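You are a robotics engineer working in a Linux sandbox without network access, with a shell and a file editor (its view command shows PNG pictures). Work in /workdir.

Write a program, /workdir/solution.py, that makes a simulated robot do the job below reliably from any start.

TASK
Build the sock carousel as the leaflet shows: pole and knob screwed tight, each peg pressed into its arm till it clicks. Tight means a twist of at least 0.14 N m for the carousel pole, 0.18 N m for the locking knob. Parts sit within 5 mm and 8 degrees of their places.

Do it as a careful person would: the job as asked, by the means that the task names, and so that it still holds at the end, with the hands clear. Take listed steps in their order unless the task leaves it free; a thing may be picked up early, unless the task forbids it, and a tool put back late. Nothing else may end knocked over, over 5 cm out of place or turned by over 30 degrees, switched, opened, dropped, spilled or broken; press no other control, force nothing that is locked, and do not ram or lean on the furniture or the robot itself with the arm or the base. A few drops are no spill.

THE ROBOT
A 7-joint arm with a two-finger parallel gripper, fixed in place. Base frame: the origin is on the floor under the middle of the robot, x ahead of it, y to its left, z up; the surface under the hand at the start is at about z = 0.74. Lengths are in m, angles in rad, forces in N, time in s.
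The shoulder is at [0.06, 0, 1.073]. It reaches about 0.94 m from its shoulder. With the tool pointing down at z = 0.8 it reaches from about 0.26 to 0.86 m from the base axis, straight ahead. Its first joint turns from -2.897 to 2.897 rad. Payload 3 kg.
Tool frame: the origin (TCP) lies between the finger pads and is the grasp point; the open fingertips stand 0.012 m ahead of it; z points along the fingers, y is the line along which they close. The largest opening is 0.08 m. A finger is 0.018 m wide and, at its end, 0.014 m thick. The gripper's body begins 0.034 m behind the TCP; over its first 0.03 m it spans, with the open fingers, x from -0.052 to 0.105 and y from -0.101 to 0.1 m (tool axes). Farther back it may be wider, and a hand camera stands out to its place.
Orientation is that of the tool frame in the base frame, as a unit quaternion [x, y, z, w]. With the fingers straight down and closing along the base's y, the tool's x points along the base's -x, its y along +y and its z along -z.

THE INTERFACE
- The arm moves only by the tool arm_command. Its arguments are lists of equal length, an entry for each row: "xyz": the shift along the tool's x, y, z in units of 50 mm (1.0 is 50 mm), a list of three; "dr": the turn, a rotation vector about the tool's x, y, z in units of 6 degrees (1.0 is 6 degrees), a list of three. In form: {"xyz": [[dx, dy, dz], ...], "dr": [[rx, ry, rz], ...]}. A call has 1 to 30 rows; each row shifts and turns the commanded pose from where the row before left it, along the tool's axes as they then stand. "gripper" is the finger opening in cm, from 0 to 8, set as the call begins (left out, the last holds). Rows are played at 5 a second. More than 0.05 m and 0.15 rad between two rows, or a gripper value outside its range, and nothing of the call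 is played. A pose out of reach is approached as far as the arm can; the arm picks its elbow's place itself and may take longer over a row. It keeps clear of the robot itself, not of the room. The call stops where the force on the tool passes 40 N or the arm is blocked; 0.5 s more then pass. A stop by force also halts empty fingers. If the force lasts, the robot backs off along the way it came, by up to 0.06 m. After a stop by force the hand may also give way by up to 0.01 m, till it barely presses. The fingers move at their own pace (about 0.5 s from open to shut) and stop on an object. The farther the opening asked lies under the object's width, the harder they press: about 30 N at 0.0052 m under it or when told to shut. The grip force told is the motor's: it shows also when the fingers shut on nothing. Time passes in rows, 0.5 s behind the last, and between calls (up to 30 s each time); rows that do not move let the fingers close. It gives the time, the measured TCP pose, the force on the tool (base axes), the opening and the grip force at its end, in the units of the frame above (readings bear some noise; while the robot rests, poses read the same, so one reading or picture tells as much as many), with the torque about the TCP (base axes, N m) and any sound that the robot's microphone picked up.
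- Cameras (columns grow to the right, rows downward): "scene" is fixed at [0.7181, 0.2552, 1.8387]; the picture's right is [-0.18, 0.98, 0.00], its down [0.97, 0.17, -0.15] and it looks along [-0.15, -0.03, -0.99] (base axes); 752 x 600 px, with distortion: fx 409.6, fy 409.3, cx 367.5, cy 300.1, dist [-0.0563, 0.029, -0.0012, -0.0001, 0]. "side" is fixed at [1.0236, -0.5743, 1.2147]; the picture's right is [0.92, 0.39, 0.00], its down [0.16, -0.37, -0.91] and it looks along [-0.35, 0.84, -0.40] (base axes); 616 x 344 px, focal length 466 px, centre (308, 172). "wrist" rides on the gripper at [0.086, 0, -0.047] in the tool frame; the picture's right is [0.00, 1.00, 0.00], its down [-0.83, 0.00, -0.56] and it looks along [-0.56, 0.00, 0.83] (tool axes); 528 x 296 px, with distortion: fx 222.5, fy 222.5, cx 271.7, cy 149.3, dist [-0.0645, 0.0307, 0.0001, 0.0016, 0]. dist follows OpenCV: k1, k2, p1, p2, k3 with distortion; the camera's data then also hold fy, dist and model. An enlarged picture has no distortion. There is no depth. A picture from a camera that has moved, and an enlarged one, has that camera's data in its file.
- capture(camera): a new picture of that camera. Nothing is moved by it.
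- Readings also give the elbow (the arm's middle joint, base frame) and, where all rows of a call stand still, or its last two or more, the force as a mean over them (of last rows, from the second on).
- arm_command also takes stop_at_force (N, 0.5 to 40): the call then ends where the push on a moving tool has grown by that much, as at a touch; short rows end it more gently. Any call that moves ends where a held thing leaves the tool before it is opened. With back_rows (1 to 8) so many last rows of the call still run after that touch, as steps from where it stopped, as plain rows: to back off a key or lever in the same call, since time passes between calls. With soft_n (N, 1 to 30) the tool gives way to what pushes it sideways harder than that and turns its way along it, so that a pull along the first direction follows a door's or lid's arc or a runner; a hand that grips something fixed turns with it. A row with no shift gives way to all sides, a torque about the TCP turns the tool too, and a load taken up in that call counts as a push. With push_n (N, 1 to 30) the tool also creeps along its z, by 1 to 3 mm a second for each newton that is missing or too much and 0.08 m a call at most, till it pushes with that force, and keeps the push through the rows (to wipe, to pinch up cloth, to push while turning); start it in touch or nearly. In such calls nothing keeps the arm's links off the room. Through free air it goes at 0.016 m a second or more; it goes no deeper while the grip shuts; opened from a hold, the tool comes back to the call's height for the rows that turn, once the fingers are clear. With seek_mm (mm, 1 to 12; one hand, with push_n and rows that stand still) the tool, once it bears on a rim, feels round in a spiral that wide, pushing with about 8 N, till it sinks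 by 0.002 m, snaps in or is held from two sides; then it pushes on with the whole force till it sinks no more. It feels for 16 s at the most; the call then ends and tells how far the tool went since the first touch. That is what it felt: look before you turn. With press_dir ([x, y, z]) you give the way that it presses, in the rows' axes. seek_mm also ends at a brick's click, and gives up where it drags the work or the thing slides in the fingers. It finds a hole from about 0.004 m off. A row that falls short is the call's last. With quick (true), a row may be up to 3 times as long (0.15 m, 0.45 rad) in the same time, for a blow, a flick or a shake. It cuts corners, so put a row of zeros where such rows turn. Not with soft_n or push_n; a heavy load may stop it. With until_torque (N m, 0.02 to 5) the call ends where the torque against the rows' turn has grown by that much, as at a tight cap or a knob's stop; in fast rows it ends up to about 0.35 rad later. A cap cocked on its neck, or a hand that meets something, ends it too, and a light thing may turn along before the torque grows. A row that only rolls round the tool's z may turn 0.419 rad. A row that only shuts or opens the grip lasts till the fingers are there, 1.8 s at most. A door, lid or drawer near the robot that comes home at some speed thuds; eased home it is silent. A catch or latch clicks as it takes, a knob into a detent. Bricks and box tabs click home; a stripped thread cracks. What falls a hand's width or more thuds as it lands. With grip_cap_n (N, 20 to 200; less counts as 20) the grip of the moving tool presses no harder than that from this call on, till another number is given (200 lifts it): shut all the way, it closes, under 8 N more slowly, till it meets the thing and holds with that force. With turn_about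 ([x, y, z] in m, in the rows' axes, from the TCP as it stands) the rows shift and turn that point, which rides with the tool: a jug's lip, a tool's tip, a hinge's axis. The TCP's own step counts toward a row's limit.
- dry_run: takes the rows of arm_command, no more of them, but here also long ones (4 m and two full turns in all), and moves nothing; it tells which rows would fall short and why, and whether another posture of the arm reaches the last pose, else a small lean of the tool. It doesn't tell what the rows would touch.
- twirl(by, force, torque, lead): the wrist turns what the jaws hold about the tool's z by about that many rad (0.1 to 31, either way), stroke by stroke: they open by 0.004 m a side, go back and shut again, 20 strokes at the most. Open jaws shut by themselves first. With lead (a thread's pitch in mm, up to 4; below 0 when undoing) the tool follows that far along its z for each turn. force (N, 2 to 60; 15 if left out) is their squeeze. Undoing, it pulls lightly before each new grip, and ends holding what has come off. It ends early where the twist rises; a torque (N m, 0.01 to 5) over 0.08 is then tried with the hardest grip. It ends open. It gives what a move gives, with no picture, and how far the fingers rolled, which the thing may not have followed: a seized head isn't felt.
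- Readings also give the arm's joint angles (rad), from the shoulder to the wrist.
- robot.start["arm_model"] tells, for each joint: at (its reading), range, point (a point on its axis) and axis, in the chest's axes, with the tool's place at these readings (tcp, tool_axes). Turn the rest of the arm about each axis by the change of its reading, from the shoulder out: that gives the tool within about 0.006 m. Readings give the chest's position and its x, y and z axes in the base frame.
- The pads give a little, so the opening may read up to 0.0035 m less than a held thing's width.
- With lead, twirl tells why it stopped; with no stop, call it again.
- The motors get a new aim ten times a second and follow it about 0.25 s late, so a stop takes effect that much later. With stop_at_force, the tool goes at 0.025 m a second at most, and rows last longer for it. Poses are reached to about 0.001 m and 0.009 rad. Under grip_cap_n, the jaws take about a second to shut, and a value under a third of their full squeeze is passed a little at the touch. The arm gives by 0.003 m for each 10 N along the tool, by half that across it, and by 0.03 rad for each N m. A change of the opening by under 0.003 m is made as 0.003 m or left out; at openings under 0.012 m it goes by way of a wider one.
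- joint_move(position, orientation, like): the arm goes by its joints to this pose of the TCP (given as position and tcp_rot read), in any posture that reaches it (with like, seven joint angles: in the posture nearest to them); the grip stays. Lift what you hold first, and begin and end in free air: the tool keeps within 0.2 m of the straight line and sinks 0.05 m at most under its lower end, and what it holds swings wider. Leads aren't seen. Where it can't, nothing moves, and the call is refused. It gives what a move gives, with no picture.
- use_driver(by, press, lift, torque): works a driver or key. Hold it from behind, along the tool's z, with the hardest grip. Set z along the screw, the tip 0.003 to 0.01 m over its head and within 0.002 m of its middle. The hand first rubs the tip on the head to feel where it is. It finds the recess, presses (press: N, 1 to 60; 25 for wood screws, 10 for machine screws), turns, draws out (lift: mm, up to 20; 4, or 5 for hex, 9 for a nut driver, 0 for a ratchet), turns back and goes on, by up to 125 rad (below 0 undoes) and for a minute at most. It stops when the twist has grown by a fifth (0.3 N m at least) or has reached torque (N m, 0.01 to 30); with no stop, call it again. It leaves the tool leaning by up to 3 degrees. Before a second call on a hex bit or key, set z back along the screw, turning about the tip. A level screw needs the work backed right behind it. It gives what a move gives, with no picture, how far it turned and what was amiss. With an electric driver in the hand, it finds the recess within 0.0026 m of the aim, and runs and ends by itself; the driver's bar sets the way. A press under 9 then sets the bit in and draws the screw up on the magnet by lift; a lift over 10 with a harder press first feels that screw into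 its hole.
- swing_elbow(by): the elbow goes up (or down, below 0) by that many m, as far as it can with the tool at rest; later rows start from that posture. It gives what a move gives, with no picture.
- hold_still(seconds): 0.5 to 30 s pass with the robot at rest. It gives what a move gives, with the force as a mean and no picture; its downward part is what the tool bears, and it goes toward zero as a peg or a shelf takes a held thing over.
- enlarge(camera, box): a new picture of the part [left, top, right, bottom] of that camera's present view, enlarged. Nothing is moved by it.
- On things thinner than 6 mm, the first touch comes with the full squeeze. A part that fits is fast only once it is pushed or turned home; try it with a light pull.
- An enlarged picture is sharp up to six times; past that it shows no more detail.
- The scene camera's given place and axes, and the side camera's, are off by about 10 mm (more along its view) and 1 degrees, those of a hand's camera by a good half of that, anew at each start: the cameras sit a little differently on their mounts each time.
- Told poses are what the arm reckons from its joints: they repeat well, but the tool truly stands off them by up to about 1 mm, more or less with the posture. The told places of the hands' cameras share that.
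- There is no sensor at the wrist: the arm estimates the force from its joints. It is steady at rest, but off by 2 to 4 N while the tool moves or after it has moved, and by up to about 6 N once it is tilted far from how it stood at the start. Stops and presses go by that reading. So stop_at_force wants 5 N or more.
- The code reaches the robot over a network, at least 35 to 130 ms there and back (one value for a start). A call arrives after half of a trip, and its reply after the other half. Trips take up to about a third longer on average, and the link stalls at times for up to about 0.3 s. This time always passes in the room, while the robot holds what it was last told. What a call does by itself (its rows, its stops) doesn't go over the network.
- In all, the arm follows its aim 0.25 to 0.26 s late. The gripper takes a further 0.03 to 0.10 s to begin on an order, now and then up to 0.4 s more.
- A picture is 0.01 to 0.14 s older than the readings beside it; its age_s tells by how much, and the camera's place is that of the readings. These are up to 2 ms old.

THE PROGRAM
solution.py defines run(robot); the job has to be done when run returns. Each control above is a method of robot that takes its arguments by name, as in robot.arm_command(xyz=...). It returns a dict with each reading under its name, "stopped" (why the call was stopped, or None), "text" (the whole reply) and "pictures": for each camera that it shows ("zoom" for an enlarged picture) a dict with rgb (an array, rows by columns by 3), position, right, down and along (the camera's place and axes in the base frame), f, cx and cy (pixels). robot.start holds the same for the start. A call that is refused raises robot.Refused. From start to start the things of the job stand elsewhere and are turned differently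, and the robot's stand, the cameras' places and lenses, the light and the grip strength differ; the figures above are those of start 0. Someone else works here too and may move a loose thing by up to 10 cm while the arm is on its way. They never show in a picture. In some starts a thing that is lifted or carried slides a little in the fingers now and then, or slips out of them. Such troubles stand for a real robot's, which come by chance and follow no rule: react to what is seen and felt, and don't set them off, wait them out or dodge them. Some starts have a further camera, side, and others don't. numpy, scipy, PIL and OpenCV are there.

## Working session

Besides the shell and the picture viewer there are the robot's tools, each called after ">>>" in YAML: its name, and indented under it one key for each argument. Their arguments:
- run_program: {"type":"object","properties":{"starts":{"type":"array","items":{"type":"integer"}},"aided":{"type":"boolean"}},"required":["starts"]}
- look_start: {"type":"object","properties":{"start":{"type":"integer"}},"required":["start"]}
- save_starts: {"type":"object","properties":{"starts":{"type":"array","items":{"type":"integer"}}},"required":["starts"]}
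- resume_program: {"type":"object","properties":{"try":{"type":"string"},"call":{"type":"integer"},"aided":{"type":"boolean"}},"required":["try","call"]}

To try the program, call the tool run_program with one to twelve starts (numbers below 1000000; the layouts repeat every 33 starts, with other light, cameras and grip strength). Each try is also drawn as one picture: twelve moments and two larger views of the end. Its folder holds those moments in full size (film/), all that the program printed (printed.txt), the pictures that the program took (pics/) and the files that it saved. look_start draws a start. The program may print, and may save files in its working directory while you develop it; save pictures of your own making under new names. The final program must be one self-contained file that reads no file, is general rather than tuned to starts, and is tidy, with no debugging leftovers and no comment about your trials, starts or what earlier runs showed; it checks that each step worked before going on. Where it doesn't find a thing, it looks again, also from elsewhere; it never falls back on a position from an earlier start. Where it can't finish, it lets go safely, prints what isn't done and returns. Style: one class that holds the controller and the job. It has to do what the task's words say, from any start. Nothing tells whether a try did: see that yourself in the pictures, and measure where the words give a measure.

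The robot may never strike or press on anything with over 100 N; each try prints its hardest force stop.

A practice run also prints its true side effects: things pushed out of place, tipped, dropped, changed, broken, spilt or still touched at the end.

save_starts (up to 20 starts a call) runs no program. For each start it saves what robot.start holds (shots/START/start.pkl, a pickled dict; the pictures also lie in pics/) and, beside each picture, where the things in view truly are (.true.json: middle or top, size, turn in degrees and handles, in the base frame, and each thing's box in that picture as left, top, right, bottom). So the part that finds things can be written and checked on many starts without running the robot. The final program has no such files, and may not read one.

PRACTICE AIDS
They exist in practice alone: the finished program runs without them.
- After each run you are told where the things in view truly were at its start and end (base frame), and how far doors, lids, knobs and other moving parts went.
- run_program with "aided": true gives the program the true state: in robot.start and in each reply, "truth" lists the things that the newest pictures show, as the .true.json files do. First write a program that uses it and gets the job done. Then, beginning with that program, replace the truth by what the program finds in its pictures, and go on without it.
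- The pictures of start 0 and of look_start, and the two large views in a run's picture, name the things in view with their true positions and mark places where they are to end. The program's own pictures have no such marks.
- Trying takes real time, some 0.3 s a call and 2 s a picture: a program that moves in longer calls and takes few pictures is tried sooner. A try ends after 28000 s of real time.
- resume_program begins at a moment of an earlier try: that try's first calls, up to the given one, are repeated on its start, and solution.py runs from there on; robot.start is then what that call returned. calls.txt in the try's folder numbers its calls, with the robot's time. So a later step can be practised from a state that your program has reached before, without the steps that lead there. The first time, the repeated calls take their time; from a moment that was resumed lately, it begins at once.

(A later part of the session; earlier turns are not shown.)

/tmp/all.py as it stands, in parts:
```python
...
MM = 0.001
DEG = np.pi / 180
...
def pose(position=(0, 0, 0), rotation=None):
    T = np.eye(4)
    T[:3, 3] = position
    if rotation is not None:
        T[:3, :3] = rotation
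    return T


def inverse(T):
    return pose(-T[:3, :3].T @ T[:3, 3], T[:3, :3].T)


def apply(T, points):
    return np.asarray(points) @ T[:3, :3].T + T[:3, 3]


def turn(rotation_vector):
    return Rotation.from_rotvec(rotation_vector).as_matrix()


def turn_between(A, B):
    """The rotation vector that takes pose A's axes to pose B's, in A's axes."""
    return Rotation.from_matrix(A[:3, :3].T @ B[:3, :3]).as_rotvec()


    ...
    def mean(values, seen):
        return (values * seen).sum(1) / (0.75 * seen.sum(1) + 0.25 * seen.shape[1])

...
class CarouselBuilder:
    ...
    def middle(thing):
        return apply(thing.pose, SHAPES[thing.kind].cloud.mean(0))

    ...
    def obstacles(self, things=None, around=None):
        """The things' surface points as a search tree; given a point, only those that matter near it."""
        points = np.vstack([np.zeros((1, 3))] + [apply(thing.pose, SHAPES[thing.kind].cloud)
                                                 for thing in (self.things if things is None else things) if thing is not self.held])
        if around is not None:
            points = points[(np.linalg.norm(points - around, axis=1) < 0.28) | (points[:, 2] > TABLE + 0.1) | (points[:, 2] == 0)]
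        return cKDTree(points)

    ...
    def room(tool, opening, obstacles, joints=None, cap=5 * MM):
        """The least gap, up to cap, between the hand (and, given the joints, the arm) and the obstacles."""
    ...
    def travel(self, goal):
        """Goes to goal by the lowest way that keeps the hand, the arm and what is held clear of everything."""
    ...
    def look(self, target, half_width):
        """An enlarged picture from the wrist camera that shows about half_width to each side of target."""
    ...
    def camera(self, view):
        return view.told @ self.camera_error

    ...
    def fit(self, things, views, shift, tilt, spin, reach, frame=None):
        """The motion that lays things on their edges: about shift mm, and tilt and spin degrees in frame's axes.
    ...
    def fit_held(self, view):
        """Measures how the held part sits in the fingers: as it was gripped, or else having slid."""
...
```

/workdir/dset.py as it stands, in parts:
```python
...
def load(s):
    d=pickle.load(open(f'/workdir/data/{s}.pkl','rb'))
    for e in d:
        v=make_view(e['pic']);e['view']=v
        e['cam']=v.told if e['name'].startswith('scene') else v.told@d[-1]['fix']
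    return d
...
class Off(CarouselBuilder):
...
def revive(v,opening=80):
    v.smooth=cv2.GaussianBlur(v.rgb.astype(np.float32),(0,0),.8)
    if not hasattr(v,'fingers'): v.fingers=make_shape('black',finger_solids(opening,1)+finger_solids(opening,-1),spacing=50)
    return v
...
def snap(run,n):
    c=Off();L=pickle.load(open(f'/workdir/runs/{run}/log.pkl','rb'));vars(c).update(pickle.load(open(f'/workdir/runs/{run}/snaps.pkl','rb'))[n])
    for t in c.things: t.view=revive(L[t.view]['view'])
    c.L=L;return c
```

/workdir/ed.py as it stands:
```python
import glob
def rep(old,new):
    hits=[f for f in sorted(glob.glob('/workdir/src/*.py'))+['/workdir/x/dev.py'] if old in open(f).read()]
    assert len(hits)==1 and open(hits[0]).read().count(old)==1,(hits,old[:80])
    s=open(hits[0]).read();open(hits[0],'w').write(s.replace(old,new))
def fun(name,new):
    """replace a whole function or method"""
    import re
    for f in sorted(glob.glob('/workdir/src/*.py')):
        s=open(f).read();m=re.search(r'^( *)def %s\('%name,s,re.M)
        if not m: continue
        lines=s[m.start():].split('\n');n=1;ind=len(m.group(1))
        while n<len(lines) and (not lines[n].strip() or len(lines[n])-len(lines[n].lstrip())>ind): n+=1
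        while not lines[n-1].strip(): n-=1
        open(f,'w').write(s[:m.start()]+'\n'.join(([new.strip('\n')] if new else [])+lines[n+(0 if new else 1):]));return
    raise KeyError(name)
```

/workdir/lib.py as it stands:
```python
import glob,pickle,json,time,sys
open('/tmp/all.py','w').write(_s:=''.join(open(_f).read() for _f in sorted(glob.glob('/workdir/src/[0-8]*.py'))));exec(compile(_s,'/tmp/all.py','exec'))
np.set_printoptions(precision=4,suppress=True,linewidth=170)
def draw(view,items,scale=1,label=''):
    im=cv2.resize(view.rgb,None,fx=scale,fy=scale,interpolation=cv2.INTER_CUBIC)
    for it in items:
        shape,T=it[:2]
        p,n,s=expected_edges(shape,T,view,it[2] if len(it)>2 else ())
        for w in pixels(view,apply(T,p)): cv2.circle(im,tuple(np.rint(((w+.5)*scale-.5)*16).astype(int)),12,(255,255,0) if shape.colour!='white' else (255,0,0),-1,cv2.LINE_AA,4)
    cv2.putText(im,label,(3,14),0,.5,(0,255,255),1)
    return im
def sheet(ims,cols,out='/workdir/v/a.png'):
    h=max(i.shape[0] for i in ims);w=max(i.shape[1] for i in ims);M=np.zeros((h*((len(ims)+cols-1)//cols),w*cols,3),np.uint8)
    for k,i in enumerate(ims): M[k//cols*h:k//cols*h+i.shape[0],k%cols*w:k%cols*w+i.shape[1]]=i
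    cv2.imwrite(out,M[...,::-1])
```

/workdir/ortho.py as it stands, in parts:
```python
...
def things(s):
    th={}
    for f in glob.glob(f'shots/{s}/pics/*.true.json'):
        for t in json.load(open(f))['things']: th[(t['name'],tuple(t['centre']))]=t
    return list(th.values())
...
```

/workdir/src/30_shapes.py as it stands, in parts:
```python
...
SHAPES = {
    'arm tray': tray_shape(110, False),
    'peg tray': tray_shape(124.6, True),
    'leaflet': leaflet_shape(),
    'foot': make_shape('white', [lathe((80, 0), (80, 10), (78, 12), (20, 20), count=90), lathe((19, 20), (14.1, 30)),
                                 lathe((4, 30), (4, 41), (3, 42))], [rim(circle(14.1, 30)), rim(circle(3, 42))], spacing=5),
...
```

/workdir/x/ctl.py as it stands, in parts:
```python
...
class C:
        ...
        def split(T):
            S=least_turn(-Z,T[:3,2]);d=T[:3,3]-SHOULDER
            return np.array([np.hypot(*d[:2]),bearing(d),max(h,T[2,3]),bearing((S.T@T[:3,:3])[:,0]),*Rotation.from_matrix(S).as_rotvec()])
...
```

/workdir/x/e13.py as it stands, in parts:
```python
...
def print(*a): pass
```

View /workdir/v/a.png

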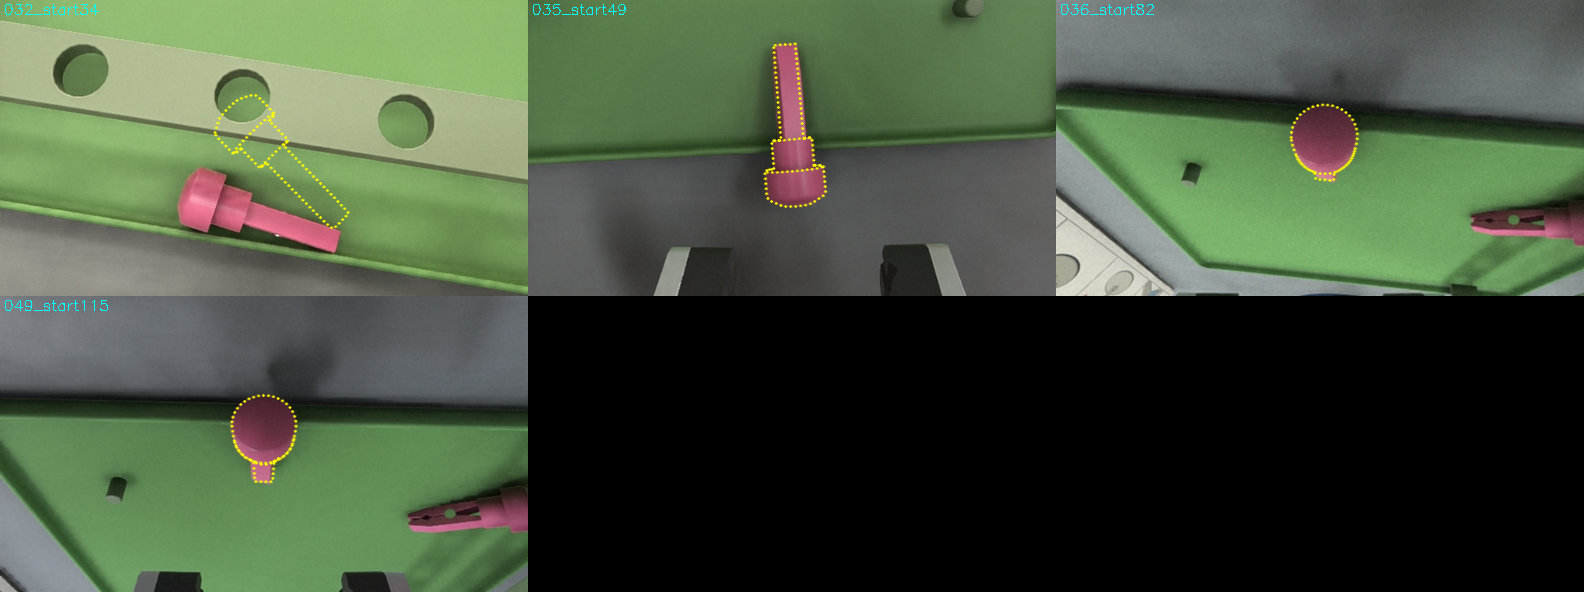

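```bash
cd /workdir && cat > mkheld.py <<'F'
from dset import *
import re,glob,os
cases=[]
for r in sorted(glob.glob('runs/0[3-5]*')):
    if not os.path.exists(r+'/log.pkl') or int(r[5:8])<32: continue
    txt=open(r+'/debug.txt').read()
    if 'look 0\n' not in txt: continue
    try: L=pickle.load(open(r+'/log.pkl','rb'))
    except Exception as e: continue
    for blk in txt.split('> insert\n')[1:]:
        blk=re.split(r'> release|! insert',blk)
        ns=list(dict.fromkeys(int(n) for n in re.findall(r'fit peg \[(\d+)\]',blk[0])))
        for j,n in enumerate(ns):
            e=L[n];i=min((np.linalg.norm(apply(T,(0,0,.04))-e['tool'][:3,3]),i) for i,(k,T) in enumerate(e['things']) if k=='peg')[1]
            e['view'].smooth=None
            if j==0 or '051' in r: cases.append(dict(run=r[5:],n=n,view=e['view'],error=e['error'],things=e['things'],i=i,tool=e['tool'],old=max(m for k,_,m in e['view'].fits if k=='peg'),seek='first touch' in blk[0]))
    del L
pickle.dump(cases,open('data/held.pkl','wb'));print(len(cases),sum(c['seek'] for c in cases))
import collections
def ang(c):
    H=inverse(c['tool'])@c['things'][c['i']][1];return np.arctan2(-H[0,2],-H[2,2])/DEG
print(sorted(collections.Counter(int(round(ang(c)/15)*15) for c in cases).items()))
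print([(c['run'],c['n'],int(ang(c))) for c in cases if c['seek']])
F
OMP_NUM_THREADS=1 python3 mkheld.py
cat > bheld.py <<'F'
from dset import *
from multiprocessing import Pool
cases=pickle.load(open('data/held.pkl','rb'))
step=int(sys.argv[1]);errs=[float(a) for a in sys.argv[2:]]
cases=[c for k,c in enumerate(cases) if k%step==0 or c['seek'] or c['old']<.8]
def fitted(e,err):
    c=Off(e['error']);c.things=[Record(kind=k,pose=T,attached=False,misses=[]) for k,T in e['things']];c.tool=e['tool']
    t=c.held=c.things[e['i']];t.gripped=t.in_hand=pose(rotation=turn(err*DEG*Y))@inverse(c.tool)@t.pose;t.setbacks=0;v=revive(e['view']);ms=[]
    f=c.fit
    def g(*a,**k):
        r=f(*a,**k);ms.append(r.match);return r
    c.fit=g
    try: c.fit_held(v);ok=True
    except RuntimeError: ok=False
    return t.in_hand,ms[0],max(ms),ok,inverse(c.camera(v))@c.tool@t.in_hand
ang=lambda H:np.arctan2(-H[0,2],-H[2,2])/DEG
def one(e):
    t0=time.process_time();r=[fitted(e,x) for x in [0]+errs];return r,time.process_time()-t0
R=Pool(2).map(one,cases);ims=[];bad=np.zeros((len(errs),3),int)
for e,(r,_) in zip(cases,R):
    G=inverse(e['tool'])@e['things'][e['i']][1];d=ang(r[0][0])-ang(G)
    s=''
    for k,x in enumerate(r[1:]):
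        off=np.linalg.norm((x[0]-r[0][0])[:3,3])/MM;kind=2 if not x[3] else 1 if off>3 else 0;bad[k,kind]+=1
        if kind==1: s+=' | %+d: %.0fmm m%.2f/%.2f'%(errs[k],off,x[1],x[2])
    if abs(d)>4 or r[0][2]<.8 or s or e['seek']:
        print(e['run'],e['n'],'dir %.0f turned %.1f old %.2f m %.2f/%.2f'%(ang(G),d,e['old'],r[0][1],r[0][2]),'' if r[0][3] else 'REFUSED','seek'*e['seek'],s);ims.append(draw(revive(e['view']),[(SHAPES['peg'],r[0][4])],.75,e['run']+' %d'%e['n']))
print(len(R),'match',np.percentile([r[0][2] for r,_ in R],[2,10,25,50]).round(2),'cpu %.2f'%np.mean([t for _,t in R]),'good/wrong/refused',bad.tolist())
if ims: sheet(ims[:20],4)
F
time OMP_NUM_THREADS=1 python3 bheld.py 1
```

```text
315 18
[(-75, 12), (-60, 48), (-45, 3), (-15, 7), (0, 115), (15, 5), (30, 5), (45, 70), (60, 42), (75, 7), (90, 1)]
[('032_start34', 85, 45), ('032_start34', 87, 45), ('032_start44', 80, 49), ('035_start49', 79, 58), ('035_start52', 73, 45), ('036_start75', 96, 53), ('036_start79', 91, 46), ('036_start82', 86, -61), ('036_start82', 97, -61), ('036_start82', 100, -61), ('038_start82', 81, -61), ('038_start82', 84, -61), ('038_start82', 87, -61), ('038_start85', 81, 44), ('049_start114', 86, 43), ('049_start118', 77, 44), ('051_start24', 83, 54), ('051_start24', 84, 55)]
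032_start34 85 dir 46 turned 0.1 old 0.98 m 0.95/0.95  seek 
032_start34 87 dir 45 turned -1.6 old 0.98 m 0.96/0.96  seek 
032_start44 80 dir 50 turned -4.4 old 0.91 m 0.90/0.90  seek 
035_start49 79 dir 59 turned -4.2 old 0.95 m 0.94/0.94  seek 
035_start52 73 dir 45 turned 6.1 old 0.90 m 0.92/0.92  seek 
036_start75 96 dir 54 turned -6.0 old 0.83 m 0.88/0.88  seek 
036_start75 99 dir 52 turned -25.2 old 0.94 m 0.65/0.94   
036_start79 91 dir 46 turned 0.0 old 0.98 m 0.96/0.96  seek 
036_start82 86 dir -61 turned 0.0 old 1.00 m 1.00/1.00  seek 
036_start82 97 dir -61 turned -0.2 old 0.90 m 0.97/0.97  seek 
036_start82 100 dir -61 turned 0.0 old 0.91 m 0.89/0.89  seek 
038_start82 81 dir -62 turned 0.2 old 1.00 m 1.00/1.00  seek 
038_start82 84 dir -62 turned 0.2 old 0.92 m 1.00/1.00  seek 
038_start82 87 dir -61 turned 0.1 old 0.97 m 0.94/0.94  seek 
038_start85 81 dir 44 turned 6.3 old 0.89 m 0.93/0.93  seek 
049_start114 86 dir 44 turned -4.1 old 1.00 m 0.96/0.96  seek 
049_start118 77 dir 44 turned 7.1 old 0.91 m 0.91/0.91  seek 
049_start133 93 dir 52 turned 0.6 old 0.77 m 0.74/0.77   
051_start24 83 dir 55 turned 3.8 old 0.89 m 0.88/0.88  seek 
051_start24 84 dir 56 turned 5.7 old 0.93 m 0.89/0.89  seek 
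051_start24 88 dir 56 turned -9.6 old 0.65 m 0.59/0.67   
051_start24 89 dir 48 turned 0.0 old 0.70 m 0.61/0.61 REFUSED  
315 match [0.86 0.9  0.93 0.96] cpu 0.11 good/wrong/refused []
real	0m19.638s
user	0m36.909s
sys	0m0.516s
```

```bash
cd /workdir && OMP_NUM_THREADS=1 python3 bheld.py 5 8 -8 18 -18 35 -35 | tail -1
cat > /tmp/e.py <<'F'
from ed import *
fun('fit_held','''    def fit_held(self, view):
        """Measures how the held part sits in the fingers: as it was gripped, or else having slid or swung."""
        thing, frame = self.held, self.tool @ pose(rotation=turn(90 * DEG * X))
        views = [view] + ([self.look(self.tool[:3, 3], 1)] if thing.kind in ('pole', 'arm') else [])

        def swung(angle, shift, spin, reach):
            thing.pose = self.tool @ pose(rotation=turn(angle * DEG * Y)) @ thing.gripped
            result = self.fit([thing], views, shift, (1, 1.5), spin, reach, frame)
            return Record(match=result.match, pose=result.motion @ thing.pose)

        best, is_peg = swung(0, (1.5, 1.2, 0.5), 3, 3), thing.kind == 'peg'
        options = [swung(angle, (1.5, 1.2, 0.5), 4, 4) for angle in (8, -8, 17, -17, 27, -27, 38, -38) if is_peg]
        options += [swung(0, (6, 6, 0.7), 12, 12)] if best.match < 0.8 else []
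        other = max(options, key=lambda option: option.match, default=best)
        if other.match > best.match + (0.04 if is_peg else 0.08):
            best = other
        if best.match < (0.72 if is_peg else 0.62):
            thing.setbacks += 1
            raise RuntimeError(f'the {thing.kind} is not seen in the fingers')
        thing.pose, thing.in_hand = best.pose, inverse(self.tool) @ best.pose
''')
F
PYTHONPATH=$PYTHONPATH:. python3 /tmp/e.py; time OMP_NUM_THREADS=1 python3 bheld.py 5 8 -8 18 -18 35 -35
```

```text
81 match [0.73 0.88 0.92 0.95] cpu 1.21 good/wrong/refused [[63, 18, 0], [60, 20, 1], [58, 23, 0], [54, 27, 0], [51, 28, 2], [45, 33, 3]]
032_start34 85 dir 46 turned 0.1 old 0.98 m 0.95/0.96  seek 
032_start34 87 dir 45 turned -1.6 old 0.98 m 0.96/0.97  seek 
032_start34 104 dir -60 turned 0.1 old 1.00 m 1.00/1.00    | +8: 7mm m1.00/1.00 | -8: 6mm m1.00/1.00 | +18: 14mm m1.00/1.00 | -18: 11mm m1.00/1.00 | +35: 14mm m0.40/1.00 | -35: 11mm m0.58/1.00
032_start36 86 dir 45 turned 0.5 old 0.94 m 0.94/0.97    | -8: 5mm m0.92/0.95
032_start44 80 dir 50 turned -4.4 old 0.91 m 0.90/0.91  seek 
035_start49 79 dir 59 turned -4.2 old 0.95 m 0.94/0.95  seek  | -8: 3mm m0.93/0.95
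035_start52 73 dir 45 turned 6.1 old 0.90 m 0.92/0.96  seek  | +18: 4mm m0.95/0.95 | -18: 4mm m0.72/0.96
036_start75 96 dir 54 turned -6.0 old 0.83 m 0.88/0.88  seek 
036_start75 99 dir 52 turned -26.5 old 0.94 m 0.65/0.96   
036_start79 91 dir 46 turned 0.0 old 0.98 m 0.96/0.99  seek 
036_start82 86 dir -61 turned 0.0 old 1.00 m 1.00/1.00  seek  | +8: 6mm m1.00/1.00 | -8: 8mm m1.00/1.00 | +18: 6mm m0.92/1.00 | -18: 16mm m1.00/1.00 | +35: 6mm m0.46/1.00 | -35: 30mm m1.00/1.00
036_start82 97 dir -61 turned -0.2 old 0.90 m 0.97/0.98  seek  | +8: 7mm m0.98/0.98 | -8: 8mm m0.97/0.98 | +18: 7mm m0.84/0.98 | -18: 6mm m0.89/0.98 | +35: 6mm m0.47/0.98 | -35: 3mm m0.77/0.97
036_start82 100 dir -61 turned -34.0 old 0.91 m 0.89/0.98  seek  | +8: 37mm m0.96/0.96 | -8: 9mm m0.91/0.98 | +18: 38mm m0.91/1.00 | -18: 19mm m0.93/0.97 | +35: 41mm m0.40/0.94
036_start84 78 dir -68 turned -0.5 old 1.00 m 1.00/1.00    | +8: 8mm m0.97/1.00 | +18: 17mm m1.00/1.00 | -18: 18mm m0.68/1.00 | +35: 9mm m0.78/1.00
038_start104 83 dir -60 turned -0.4 old 1.00 m 1.00/1.00    | +8: 8mm m0.97/1.00 | -8: 4mm m0.98/1.00 | +18: 14mm m0.96/0.98 | -18: 8mm m0.81/0.98
038_start82 75 dir -62 turned -0.1 old 1.00 m 1.00/1.00    | +8: 8mm m1.00/1.00 | -8: 6mm m1.00/1.00 | +18: 12mm m1.00/1.00 | +35: 15mm m0.47/1.00 | -35: 5mm m0.69/1.00
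038_start82 81 dir -62 turned 0.2 old 1.00 m 1.00/1.00  seek  | +8: 8mm m0.98/1.00 | -8: 8mm m0.98/1.00 | +18: 13mm m1.00/1.00 | -18: 16mm m0.98/1.00 | +35: 13mm m0.52/1.00 | -35: 22mm m0.90/1.00
038_start82 84 dir -62 turned 0.2 old 0.92 m 1.00/1.00  seek  | +18: 13mm m0.98/1.00 | -18: 17mm m1.00/1.00 | -35: 16mm m0.90/1.00
038_start82 87 dir -61 turned 12.5 old 0.97 m 0.94/1.00  seek  | +8: 4mm m0.98/1.00 | -18: 27mm m0.98/1.00 | -35: 40mm m0.94/0.98
038_start85 81 dir 44 turned 6.3 old 0.89 m 0.93/0.96  seek 
049_start114 86 dir 44 turned -4.1 old 1.00 m 0.96/0.98  seek 
049_start118 77 dir 44 turned 7.1 old 0.91 m 0.91/0.93  seek  | +35: 3mm m0.70/0.95
049_start118 89 dir 69 turned -2.3 old 0.97 m 0.93/0.95    | -35: 5mm m0.69/0.94
049_start132 104 dir -60 turned -0.2 old 1.00 m 1.00/1.00    | +8: 8mm m1.00/1.00 | -8: 5mm m1.00/1.00 | +18: 13mm m1.00/1.00 | -18: 6mm m0.95/1.00 | +35: 11mm m0.58/1.00 | -35: 10mm m0.63/1.00
049_start133 93 dir 52 turned 0.6 old 0.77 m 0.74/0.77    | +8: 6mm m0.74/0.74 | +18: 4mm m0.64/0.78
051_start24 83 dir 55 turned 14.6 old 0.89 m 0.88/0.97  seek 
051_start24 84 dir 56 turned 13.8 old 0.93 m 0.89/0.99  seek 
051_start24 88 dir 56 turned 32.1 old 0.65 m 0.59/0.89    | -18: 5mm m0.65/0.80
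051_start24 89 dir 48 turned 0.0 old 0.70 m 0.61/0.67 REFUSED   | +8: 38mm m0.60/0.92 | +18: 38mm m0.52/0.94 | +35: 38mm m0.45/0.89
81 match [0.8  0.91 0.94 0.96] cpu 7.34 good/wrong/refused [[69, 12, 0], [70, 10, 1], [68, 13, 0], [68, 12, 1], [70, 10, 1], [70, 9, 2]]
real	5m24.548s
user	9m55.913s
sys	0m0.241s
```

View /workdir/v/a.png

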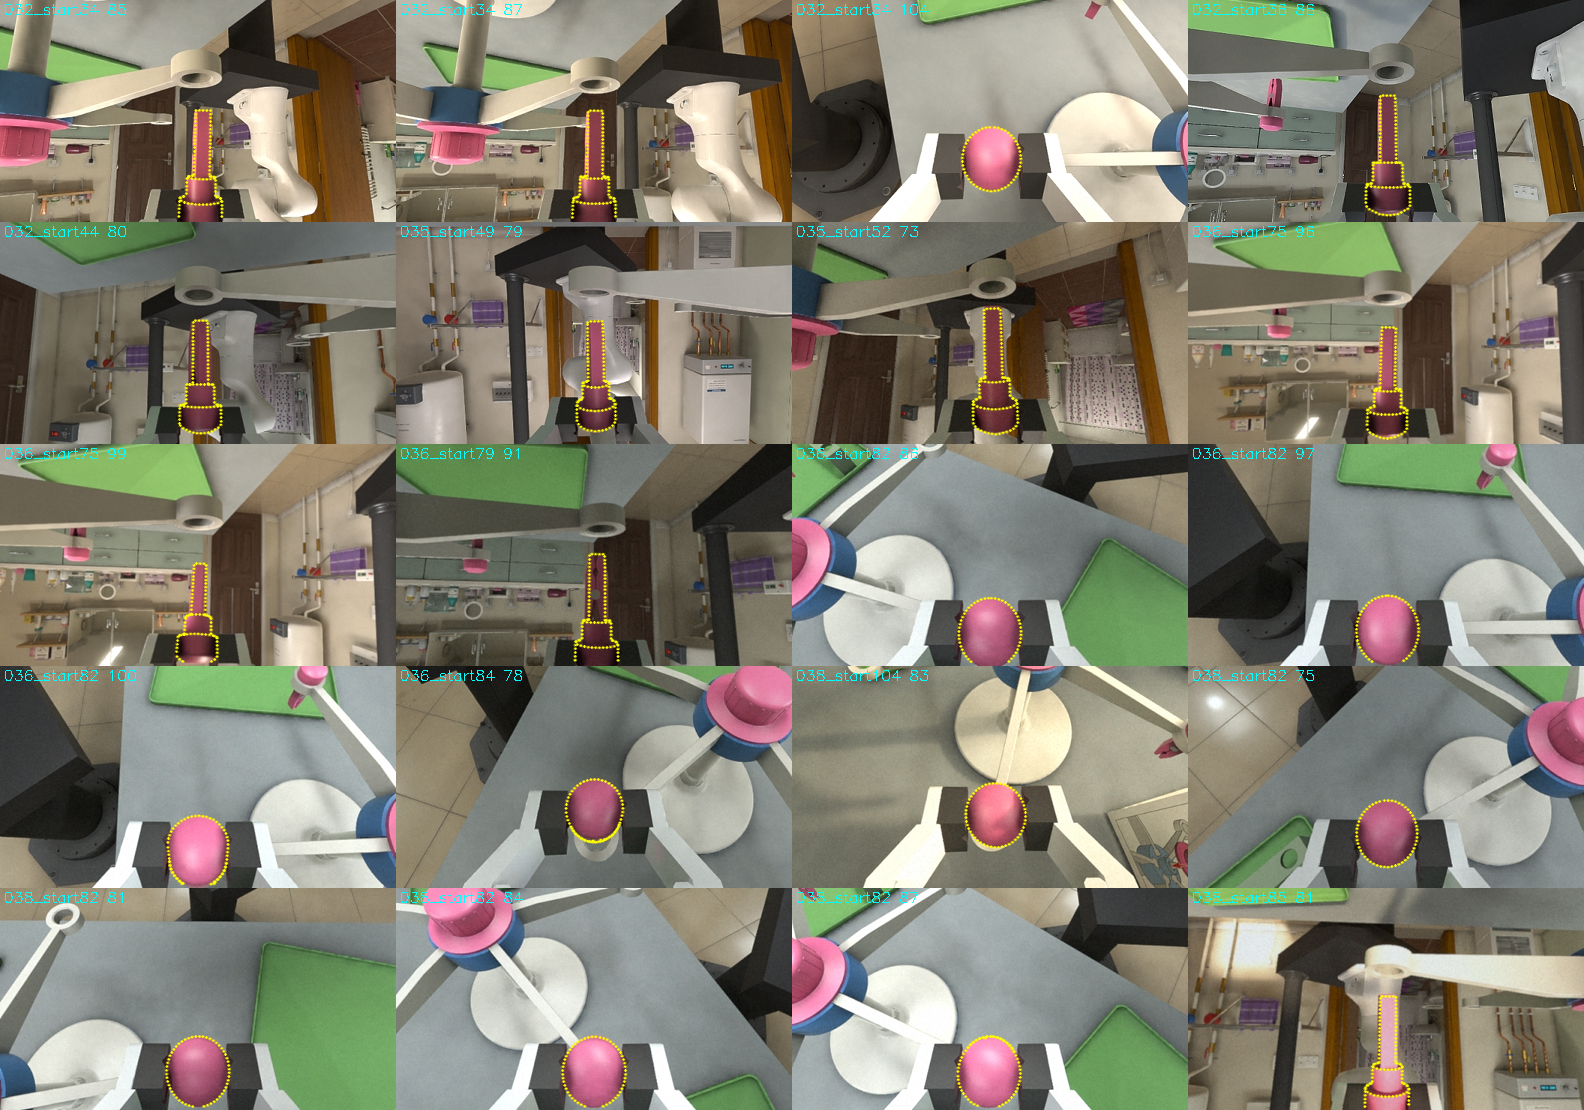

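```bash
cd /workdir && cat > /tmp/t.py <<'F'
from dset import *
c=snap('051_start24',466)
stop=c.tool.copy();print('stop',stop,c.joints, c.reply['text'][-700:])
c.aim=c.tool=c.L[102]['tool'];c.joints=np.array([0.5, 0.6, 0.4, 1.3, -0.1, 1.8, 0.2])
goal=c.L[103]['tool']
c.raise_elbow=lambda:None
def follow(path,**k):
    ob=c.obstacles();s=c.aim;n=0
    for g in path:
        cnt=int(max(np.linalg.norm((g-s)[:3,3])/.045,np.linalg.norm(turn_between(s,g))/.14))+1
        for k in range(1,cnt+1):
            T=pose(s[:3,3]+(g-s)[:3,3]*k/cnt,s[:3,:3]@turn(turn_between(s,g)*k/cnt));n+=1
            gaps={t.kind+str(i):c.room(T,.0548,c.obstacles([t]),None,.05) for i,t in enumerate(c.things)};m=min(gaps,key=gaps.get)
            print(n,np.round(T[:3,3]*1e3),'turn to goal %.0f'%(np.linalg.norm(turn_between(T,goal))/DEG),m,'%.1f'%(gaps[m]/MM))
        s=g
    return True
c.follow=follow;c.trim=lambda:None
c.travel(goal)
print('stop turn',turn_between(stop,goal)/DEG)
for t in c.things: print(t.kind,np.round(c.middle(t)*1e3), '%.1f'%(c.room(stop,.0548,c.obstacles([t]),None,.05)/MM))
F
OMP_NUM_THREADS=1 PYTHONPATH=$PYTHONPATH:. python3 /tmp/t.py
```

```text
stop [[ 0.8476 -0.4154 -0.3302  0.4874]
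 [-0.367  -0.9083  0.2005  0.511 ]
 [-0.3832 -0.0488 -0.9224  0.8976]
 [ 0.      0.      0.      1.    ]] [ 0.134  0.796  0.798  1.658 -0.185  0.977 -1.826] time_s: 1027.3
position: [0.4874, 0.511, 0.8976]
tcp_rot: [0.959, -0.204, -0.186, -0.065]
wrist_force: [-0.5, 0.5, -0.6]
wrist_torque: [0.0, 0.11, -0.07]
opening: 0.0548
grasp_force: 0.0
joint angles: [0.134, 0.796, 0.798, 1.658, -0.185, 0.977, -1.826]
elbow: [0.316, 0.094, 1.2531]
joints allow a turn about the tool's z of: [4.363, -2.094]
chest position: [-0.0002, 0.0002, 1.073]
chest axes: [[1.0, 0.0, 0.0001], [0.0, 1.0, 0.0], [-0.0001, 0.0, 1.0]]
stops so far: 1, the hardest at 48 N
stopped in row 25: the force on the tool passed its limit at 48 N (the readings are from after the stop); the commanded pose is now the measured one
1 [ 471.  450. 1016.] turn to goal 123 peg tray0 50.0
2 [ 469.  455. 1013.] turn to goal 117 peg tray0 50.0
3 [ 467.  459. 1010.] turn to goal 110 peg tray0 50.0
4 [ 466.  463. 1007.] turn to goal 104 peg tray0 50.0
5 [ 465.  467. 1004.] turn to goal 97 peg tray0 50.0
6 [ 464.  471. 1001.] turn to goal 91 peg tray0 50.0
7 [463. 474. 999.] turn to goal 84 peg tray0 50.0
8 [463. 478. 997.] turn to goal 78 peg tray0 50.0
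9 [462. 481. 994.] turn to goal 71 peg tray0 50.0
10 [462. 484. 992.] turn to goal 65 peg tray0 50.0
11 [463. 487. 990.] turn to goal 59 peg tray0 50.0
12 [463. 490. 989.] turn to goal 52 peg tray0 50.0
13 [464. 493. 987.] turn to goal 46 peg tray0 50.0
14 [465. 495. 986.] turn to goal 40 peg tray0 50.0
15 [466. 497. 984.] turn to goal 34 peg tray0 50.0
16 [468. 499. 983.] turn to goal 27 peg13 49.9
17 [469. 501. 982.] turn to goal 21 peg tray0 50.0
18 [472. 502. 982.] turn to goal 15 peg tray0 50.0
19 [474. 504. 981.] turn to goal 9 peg tray0 50.0
20 [477. 505. 980.] turn to goal 3 peg tray0 50.0
21 [478. 505. 980.] turn to goal 0 peg tray0 50.0
22 [478. 505. 943.] turn to goal 0 peg13 19.9
23 [478. 505. 907.] turn to goal 0 arm6 1.9
24 [478. 505. 870.] turn to goal 0 peg13 6.6
25 [478. 505. 833.] turn to goal 0 arm6 2.0
stop turn [-2.7562 -0.0909  0.6661]
peg tray [610. 403. 764.] 50.0
arm tray [ 42. 539. 749.] 50.0
leaflet [610. 734. 880.] 50.0
foot [336. 512. 748.] 50.0
pole [336. 512. 844.] 50.0
hub [336. 513. 907.] 50.0
arm [411. 534. 903.] 8.8
arm [340. 591. 903.] 50.0
arm [381. 449. 902.] 33.5
arm [262. 544. 902.] 50.0
arm [286. 451. 903.] 50.0
knob [335. 513. 929.] 50.0
peg [344. 649. 896.] 50.0
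peg [467. 549. 896.] 14.4
peg [207. 563. 895.] 50.0
peg [413. 401. 893.] 26.9
peg [450. 513. 750.] 50.0
```

```bash
cd /workdir && grep -n "fit foot" runs/051_start24/debug.txt | awk -F'[][]' '{n=split($4,a," "); s=0; for(i=1;i<=n;i++) s+=a[i]; if(n>3 && s>b[$2]){b[$2]=s;l[$2]=$0}} END{for(k in l) print l[k]}' | sort -n | cut -c1-150; grep -n -A4 "check_seated arm" runs/051_start24/debug.txt | grep "fit arm" | cut -c1-150; sed -n 701,748p runs/051_start24/debug.txt | cut -c1-150
```

```text
538:  fit foot [62] match [0.78 0.54 0.94 1.   0.38 1.   0.95] n 298 [-0.5  0.3 -0. ] [ 0.  -0.  -8.3 -0. ] at [337.  513.5 739.5] tilt 0.0
561:  fit foot [64] match [0.85 0.27 0.97 0.97 0.4  1.   0.95] n 296 [0.  0.8 0. ] [ 0.  -0.  -0.1 -0. ] at [337.6 513.9 739.6] tilt 0.0
632:  fit foot [69] match [0.89 0.62 0.97 0.94 0.36 1.   0.94] n 285 [-0.3 -0.2  0. ] [ 0. -0. -0. -0.] at [337.2 513.7 739.6] tilt 0.0
698:  fit foot [74] match [0.81 0.18 0.91 0.96 0.37 0.98 1.  ] n 272 [ 0.4 -0.5 -0. ] [ 0.  -0.  -0.2 -0. ] at [337.6 513.2 739.5] tilt 0.0
770:  fit foot [80] match [1.   0.42 0.91 0.88 0.29 0.95 0.97] n 247 [-1.9 -1.1 -0. ] [ 0.  -0.   0.1 -0. ] at [335.8 512.1 739.5] tilt 0.0
848:  fit foot [86] match [0.84 0.4  0.84 0.9  0.69 0.91 0.53] n 255 [ 2.  -0.1 -0. ] [ 0.  -0.  -3.3 -0. ] at [337.8 512.  739.5] tilt 0.0
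895:  fit foot [91] match [0.66 0.17 0.91 0.93 1.   0.94 0.76] n 235 [-1.4 -0.2 -0. ] [ 0.  -0.  -0.4 -0. ] at [336.4 511.8 739.5] tilt 0.0
974:  fit foot [99] match [0.89 0.1  1.   0.95 1.   0.97 0.97] n 228 [ 0.3  0.8 -0. ] [ 0.  -0.   0.4 -0. ] at [336.7 512.6 739.5] tilt 0.0
1000:  fit foot [101] match [0.91 0.64 0.96 0.91 1.   0.9  0.79] n 249 [-1.3 -1.  -0. ] [ 0.  -0.   2.4  0. ] at [336.2 512.4 739.5] tilt 0.0
1129:  fit foot [110] match [0.69 0.07 0.91 0.72 1.   0.32 0.77] n 222 [-2.2  0.5 -0. ] [ 0.  -0.   0.3  0. ] at [334.  513.  739.5] tilt 0.0
263-  fit arm [28] match [0.91] n 125 [0.3 0.  0.3] [-0.4  1.9  0.2  0. ] at [336.4 514.9 898.6] tilt 5.4
310-  fit arm [34] match [1.] n 84 [-0.1 -0.3 -0.5] [0.5 1.5 0.1 0. ] at [336.7 513.4 897.6] tilt 5.0
360-  fit arm [41] match [0.94] n 126 [0.2 0.3 0.2] [-0.7  1.4 -3.6 -0. ] at [336.8 514.1 898.5] tilt 4.9
409-  fit arm [48] match [0.94] n 127 [ 0.1 -0.1  0.3] [ 0.2  0.9 -0.3 -0. ] at [336.1 514.5 898.6] tilt 4.4
451-  fit arm [54] match [0.92] n 90 [-0.8  0.1 -0.8] [0.1 0.  0.3 0. ] at [337.8 516.2 897.4] tilt 3.5
@ 338 advance peg 0
> attach peg
> pick peg
> plan peg
  plan peg [659. 483. 753.] c1.4 slant 38 lean 0 w22 o36   2 in_hand [33.1  0.  46.1]
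   .339 744.1 [ 297.7  481.3 1114.8] F [1.8, 0.8, -0.1] Mz -0.09 o 0.0359 q [1.0, 0.0, 0.1, 1.9, 0.1, 1.4, 0.4]
> travel
   .340 748.6 [667.2 466.3 820.8] F [-1.2, 2.5, -1.6] Mz -0.07 o 0.0359 q [0.6, 1.0, -0.0, 1.2, 0.8, 1.1, 1.2]
look 75
> observe
  fit peg tray [75] match [1.] n 17 [-0.9  0.5 -0. ] [-0.   0.   0.4  0. ] at [621.5 443.3 740. ] tilt 0.0
  fit peg tray [75] match [1.] n 17 [-0.7  0.4 -0. ] [-0.   0.   0.5  0. ] at [621.5 443.2 740. ] tilt 0.0
  fit peg [75] match [0.99] n 85 [-0.2 -0.8  2.4] [ 3.6  2.3 -0.4 -3.1] at [641.9 515.3 750. ] tilt 81.3
  fit peg [8, 75] match [0.82 1.  ] n 107 [-0.2  0.   0.4] [ 2.5 -4.1  1.  42.7] at [641.5 515.3 750.7] tilt 81.6
> plan peg
  plan peg [659. 482. 756.] c0.8 slant 38 lean 0 w22 o36   2 in_hand [36.2 -0.  40.3]
   .342 752.0 [665.6 468.6 820.7] F [-0.5, 2.0, -1.6] Mz -0.06 o 0.0359 q [0.6, 1.0, -0.0, 1.2, 0.8, 1.1, 1.2]
   .343 755.0 [666.4 467.9 760.3] F [-0.3, 1.5, -0.3] Mz 0.04 o 0.0359 q [0.6, 1.2, -0.0, 1.1, 0.8, 1.0, 1.1]
   .344 756.0 [666.2 467.8 760.1] F [-0.7, 1.5, 0.4] Mz -0.02 o 0.0207 q [0.6, 1.2, -0.0, 1.1, 0.8, 1.0, 1.1]
   .345 758.9 [665.8 468.1 819.6] F [-1.5, 0.6, -3.0] Mz -0.22 o 0.0207 q [0.6, 1.0, -0.0, 1.2, 0.8, 1.1, 1.2]
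< pick cpu 5.2
> insert
> view_from 0.17
> travel
   .346 766.0 [487.2 560.6 985.5] F [-0.9, 2.2, -2.4] Mz -0.13 o 0.0207 q [0.7, 0.6, 0.1, 1.5, 0.4, 1.1, -0.2]
   .347 772.6 [268.2 588.1 992.2] F [-0.5, 1.5, -1.7] Mz 0.04 o 0.0207 q [0.7, 0.3, 0.5, 1.9, -0.0, 1.0, -1.9]
   .348 777.0 [146.1 565.2 993.7] F [0.7, 1.5, -1.6] Mz -0.07 o 0.0207 q [0.7, 0.2, 0.7, 2.1, -0.2, 0.9, -3.0]
look 76
  fit arm [76] match [1.] n 131 [ 0.1  0.6 -0. ] [-0.  -0.5  0.9  0. ] at [337.4 514.9 895.6] tilt 1.0
> travel
   .350 780.2 [208.6 562.6 992.4] F [0.7, 2.6, 0.2] Mz -0.11 o 0.0207 q [1.0, 0.8, 0.6, 1.2, -0.4, 2.0, -3.1]
   .351 781.6 [207.7 562.6 972.3] F [1.5, 1.8, 0.1] Mz -0.08 o 0.0207 q [1.0, 0.8, 0.6, 1.2, -0.4, 2.0, -3.1]
look 77
  fit peg [77] match [1.] n 55 [ 0.5  0.5 -0. ] [-0.3  0.7 -0.3 -0.8] at [208.8 561.5 917.2] tilt 1.0
  fit arm [77] match [0.86] n 117 [ 0.2 -1.  -0.5] [ 0.5  0.2  0.2 -0. ] at [337.7 516.4 895.6] tilt 1.3
   .353 782.6 [208.1 563.3 965.6] F [1.1, 1.8, 1.0] Mz -0.06 o 0.0207 q [1.0, 0.8, 0.6, 1.2, -0.4, 2.0, -3.1]
look 78
  fit peg [78] match [1.] n 55 [0.4 0.5 0.1] [-0.3  0.6 -0.1 -1.4] at [208.1 561.4 910.7] tilt 0.4
  fit arm [78] match [0.87] n 119 [ 0.2 -0.2 -0.1] [ 0.3  0.2  0.1 -0. ] at [337.7 516.8 895.9] tilt 1.6
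   .355 783.6 [208.6 563.8 959.8] F [0.7, 1.8, 1.3] Mz -0.05 o 0.0207 q [1.0, 0.8, 0.6, 1.2, -0.4, 2.0, -3.1]
   .356 785.6 [208.1 563.7 925.5] F [2.5, 3.2, 0.7] Mz -0.2 o 0.0207 q [1.0, 0.9, 0.6, 1.2, -0.4, 1.9, -3.1]
> release
   .357 786.6 [208.1 563.8 925.5] F [2.6, 3.0, 0.8] Mz -0.22 o 0.0318 q [1.0, 0.9, 0.6, 1.2, -0.4, 1.9, -3.1]
   .358 787.8 [211.3 594.4 957.6] F [1.4, 2.4, -0.9] Mz -0.17 o 0.0318 q [1.1, 1.0, 0.5, 0.9, -0.4, 2.1, -3.1]
> check_seated peg peg
look 79
  fit peg [79] match [1.] n 50 [-0.6 -0.1 -0.1] [-0.4 -2.  -0.  -2.3] at [209.2 561.8 856.9] tilt 1.9
< attach cpu 6.3
```

```bash
cd /workdir && ls && wc -l src/* && diff -r src src_v1 | head -200
```

```text
a1.py
a2.py
a3.py
a4.py
a5.py
ang.py
bheld.py
blying.py
d.sh
data
debug.txt
dims.py
dset.py
ed.py
ev.sh
lib.py
lv.py
mc.py
mc2.py
mk.sh
mkheld.py
mklying.py
mont.py
ortho.py
pics
rect.py
res.sh
runs
s.sh
shots
show.py
showlog.py
solution.py
src
src_v1
start0
summ.py
t.py
t2.py
t3.py
t4.py
t5.py
t6.py
tc.py
tsurvey.py
v
x
    20 src/00_head.py
    77 src/10_geom.py
    67 src/20_kin.py
   124 src/30_shapes.py
   199 src/40_vision.py
   165 src/45_spot.py
   118 src/47_hand.py
   247 src/50_robot.py
   300 src/55_see.py
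   279 src/60_plan.py
   506 src/70_job.py
     4 src/90_run.py
  2106 total
diff -r src/30_shapes.py src_v1/30_shapes.py
110,111c110
<                                np.vstack([block((-5.8, 5.8), (-4, 4), (10.6, 35.5)), block((-3.6, 3.6), (-4, 4), (0,))])],
<                       [rim(circle(11, 46.5)), rim(circle(7.6, 35.5))]),
---
>                                np.vstack([block((-5.8, 5.8), (-4, 4), (10.6, 35.5)), block((-3.6, 3.6), (-4, 4), (0,))])]),
diff -r src/40_vision.py src_v1/40_vision.py
72c72
<     face_on = len(shape.rims) and (shape.colour == 'pink' or inverse(T)[2, 3] > shape.corners[:, 2].max())
---
>     face_on = inverse(T)[2, 3] > shape.corners[:, 2].max() and len(shape.rims)
116c116
<         gate = np.where(sharp[:, None], 1.0 if colour == 'pink' else np.maximum(darker, paler), paler)
---
>         gate = np.where(sharp[:, None], np.maximum(darker, paler), paler)
diff -r src/70_job.py src_v1/70_job.py
122c122
<         """Measures how the held part sits in the fingers: as it was gripped, or else having slid or swung."""
---
>         """Measures how the held part sits in the fingers: as it was gripped, or else having slid."""
125,137c125,130
< 
<         def swung(angle, shift, spin, reach):
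<             thing.pose = self.tool @ pose(rotation=turn(angle * DEG * Y)) @ thing.gripped
<             result = self.fit([thing], views, shift, (1, 1.5), spin, reach, frame)
<             return Record(match=result.match, pose=result.motion @ thing.pose)
< 
<         best, is_peg = swung(0, (1.5, 1.2, 0.5), 3, 3), thing.kind == 'peg'
<         options = [swung(angle, (1.5, 1.2, 0.5), 4, 4) for angle in (8, -8, 17, -17, 27, -27, 38, -38) if is_peg]
<         options += [swung(0, (6, 6, 0.7), 12, 12)] if best.match < 0.8 else []
<         other = max(options, key=lambda option: option.match, default=best)
<         if other.match > best.match + (0.04 if is_peg else 0.08):
<             best = other
<         if best.match < (0.72 if is_peg else 0.62):
---
>         thing.pose = self.tool @ thing.gripped
>         result = self.fit([thing], views, (1.5, 1.2, 0.5), (1, 1.5), 3, 3, frame)
>         if result.match < 0.8:
>             slid = self.fit([thing], views, (6, 6, 0.7), (1, 1.5), 12, 12, frame)
>             result = slid if slid.match > result.match + 0.08 else result
>         if result.match < 0.62:
140c133,134
<         thing.pose, thing.in_hand = best.pose, inverse(self.tool) @ best.pose
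---
>         thing.pose = result.motion @ thing.pose
>         thing.in_hand = inverse(self.tool) @ thing.pose
```

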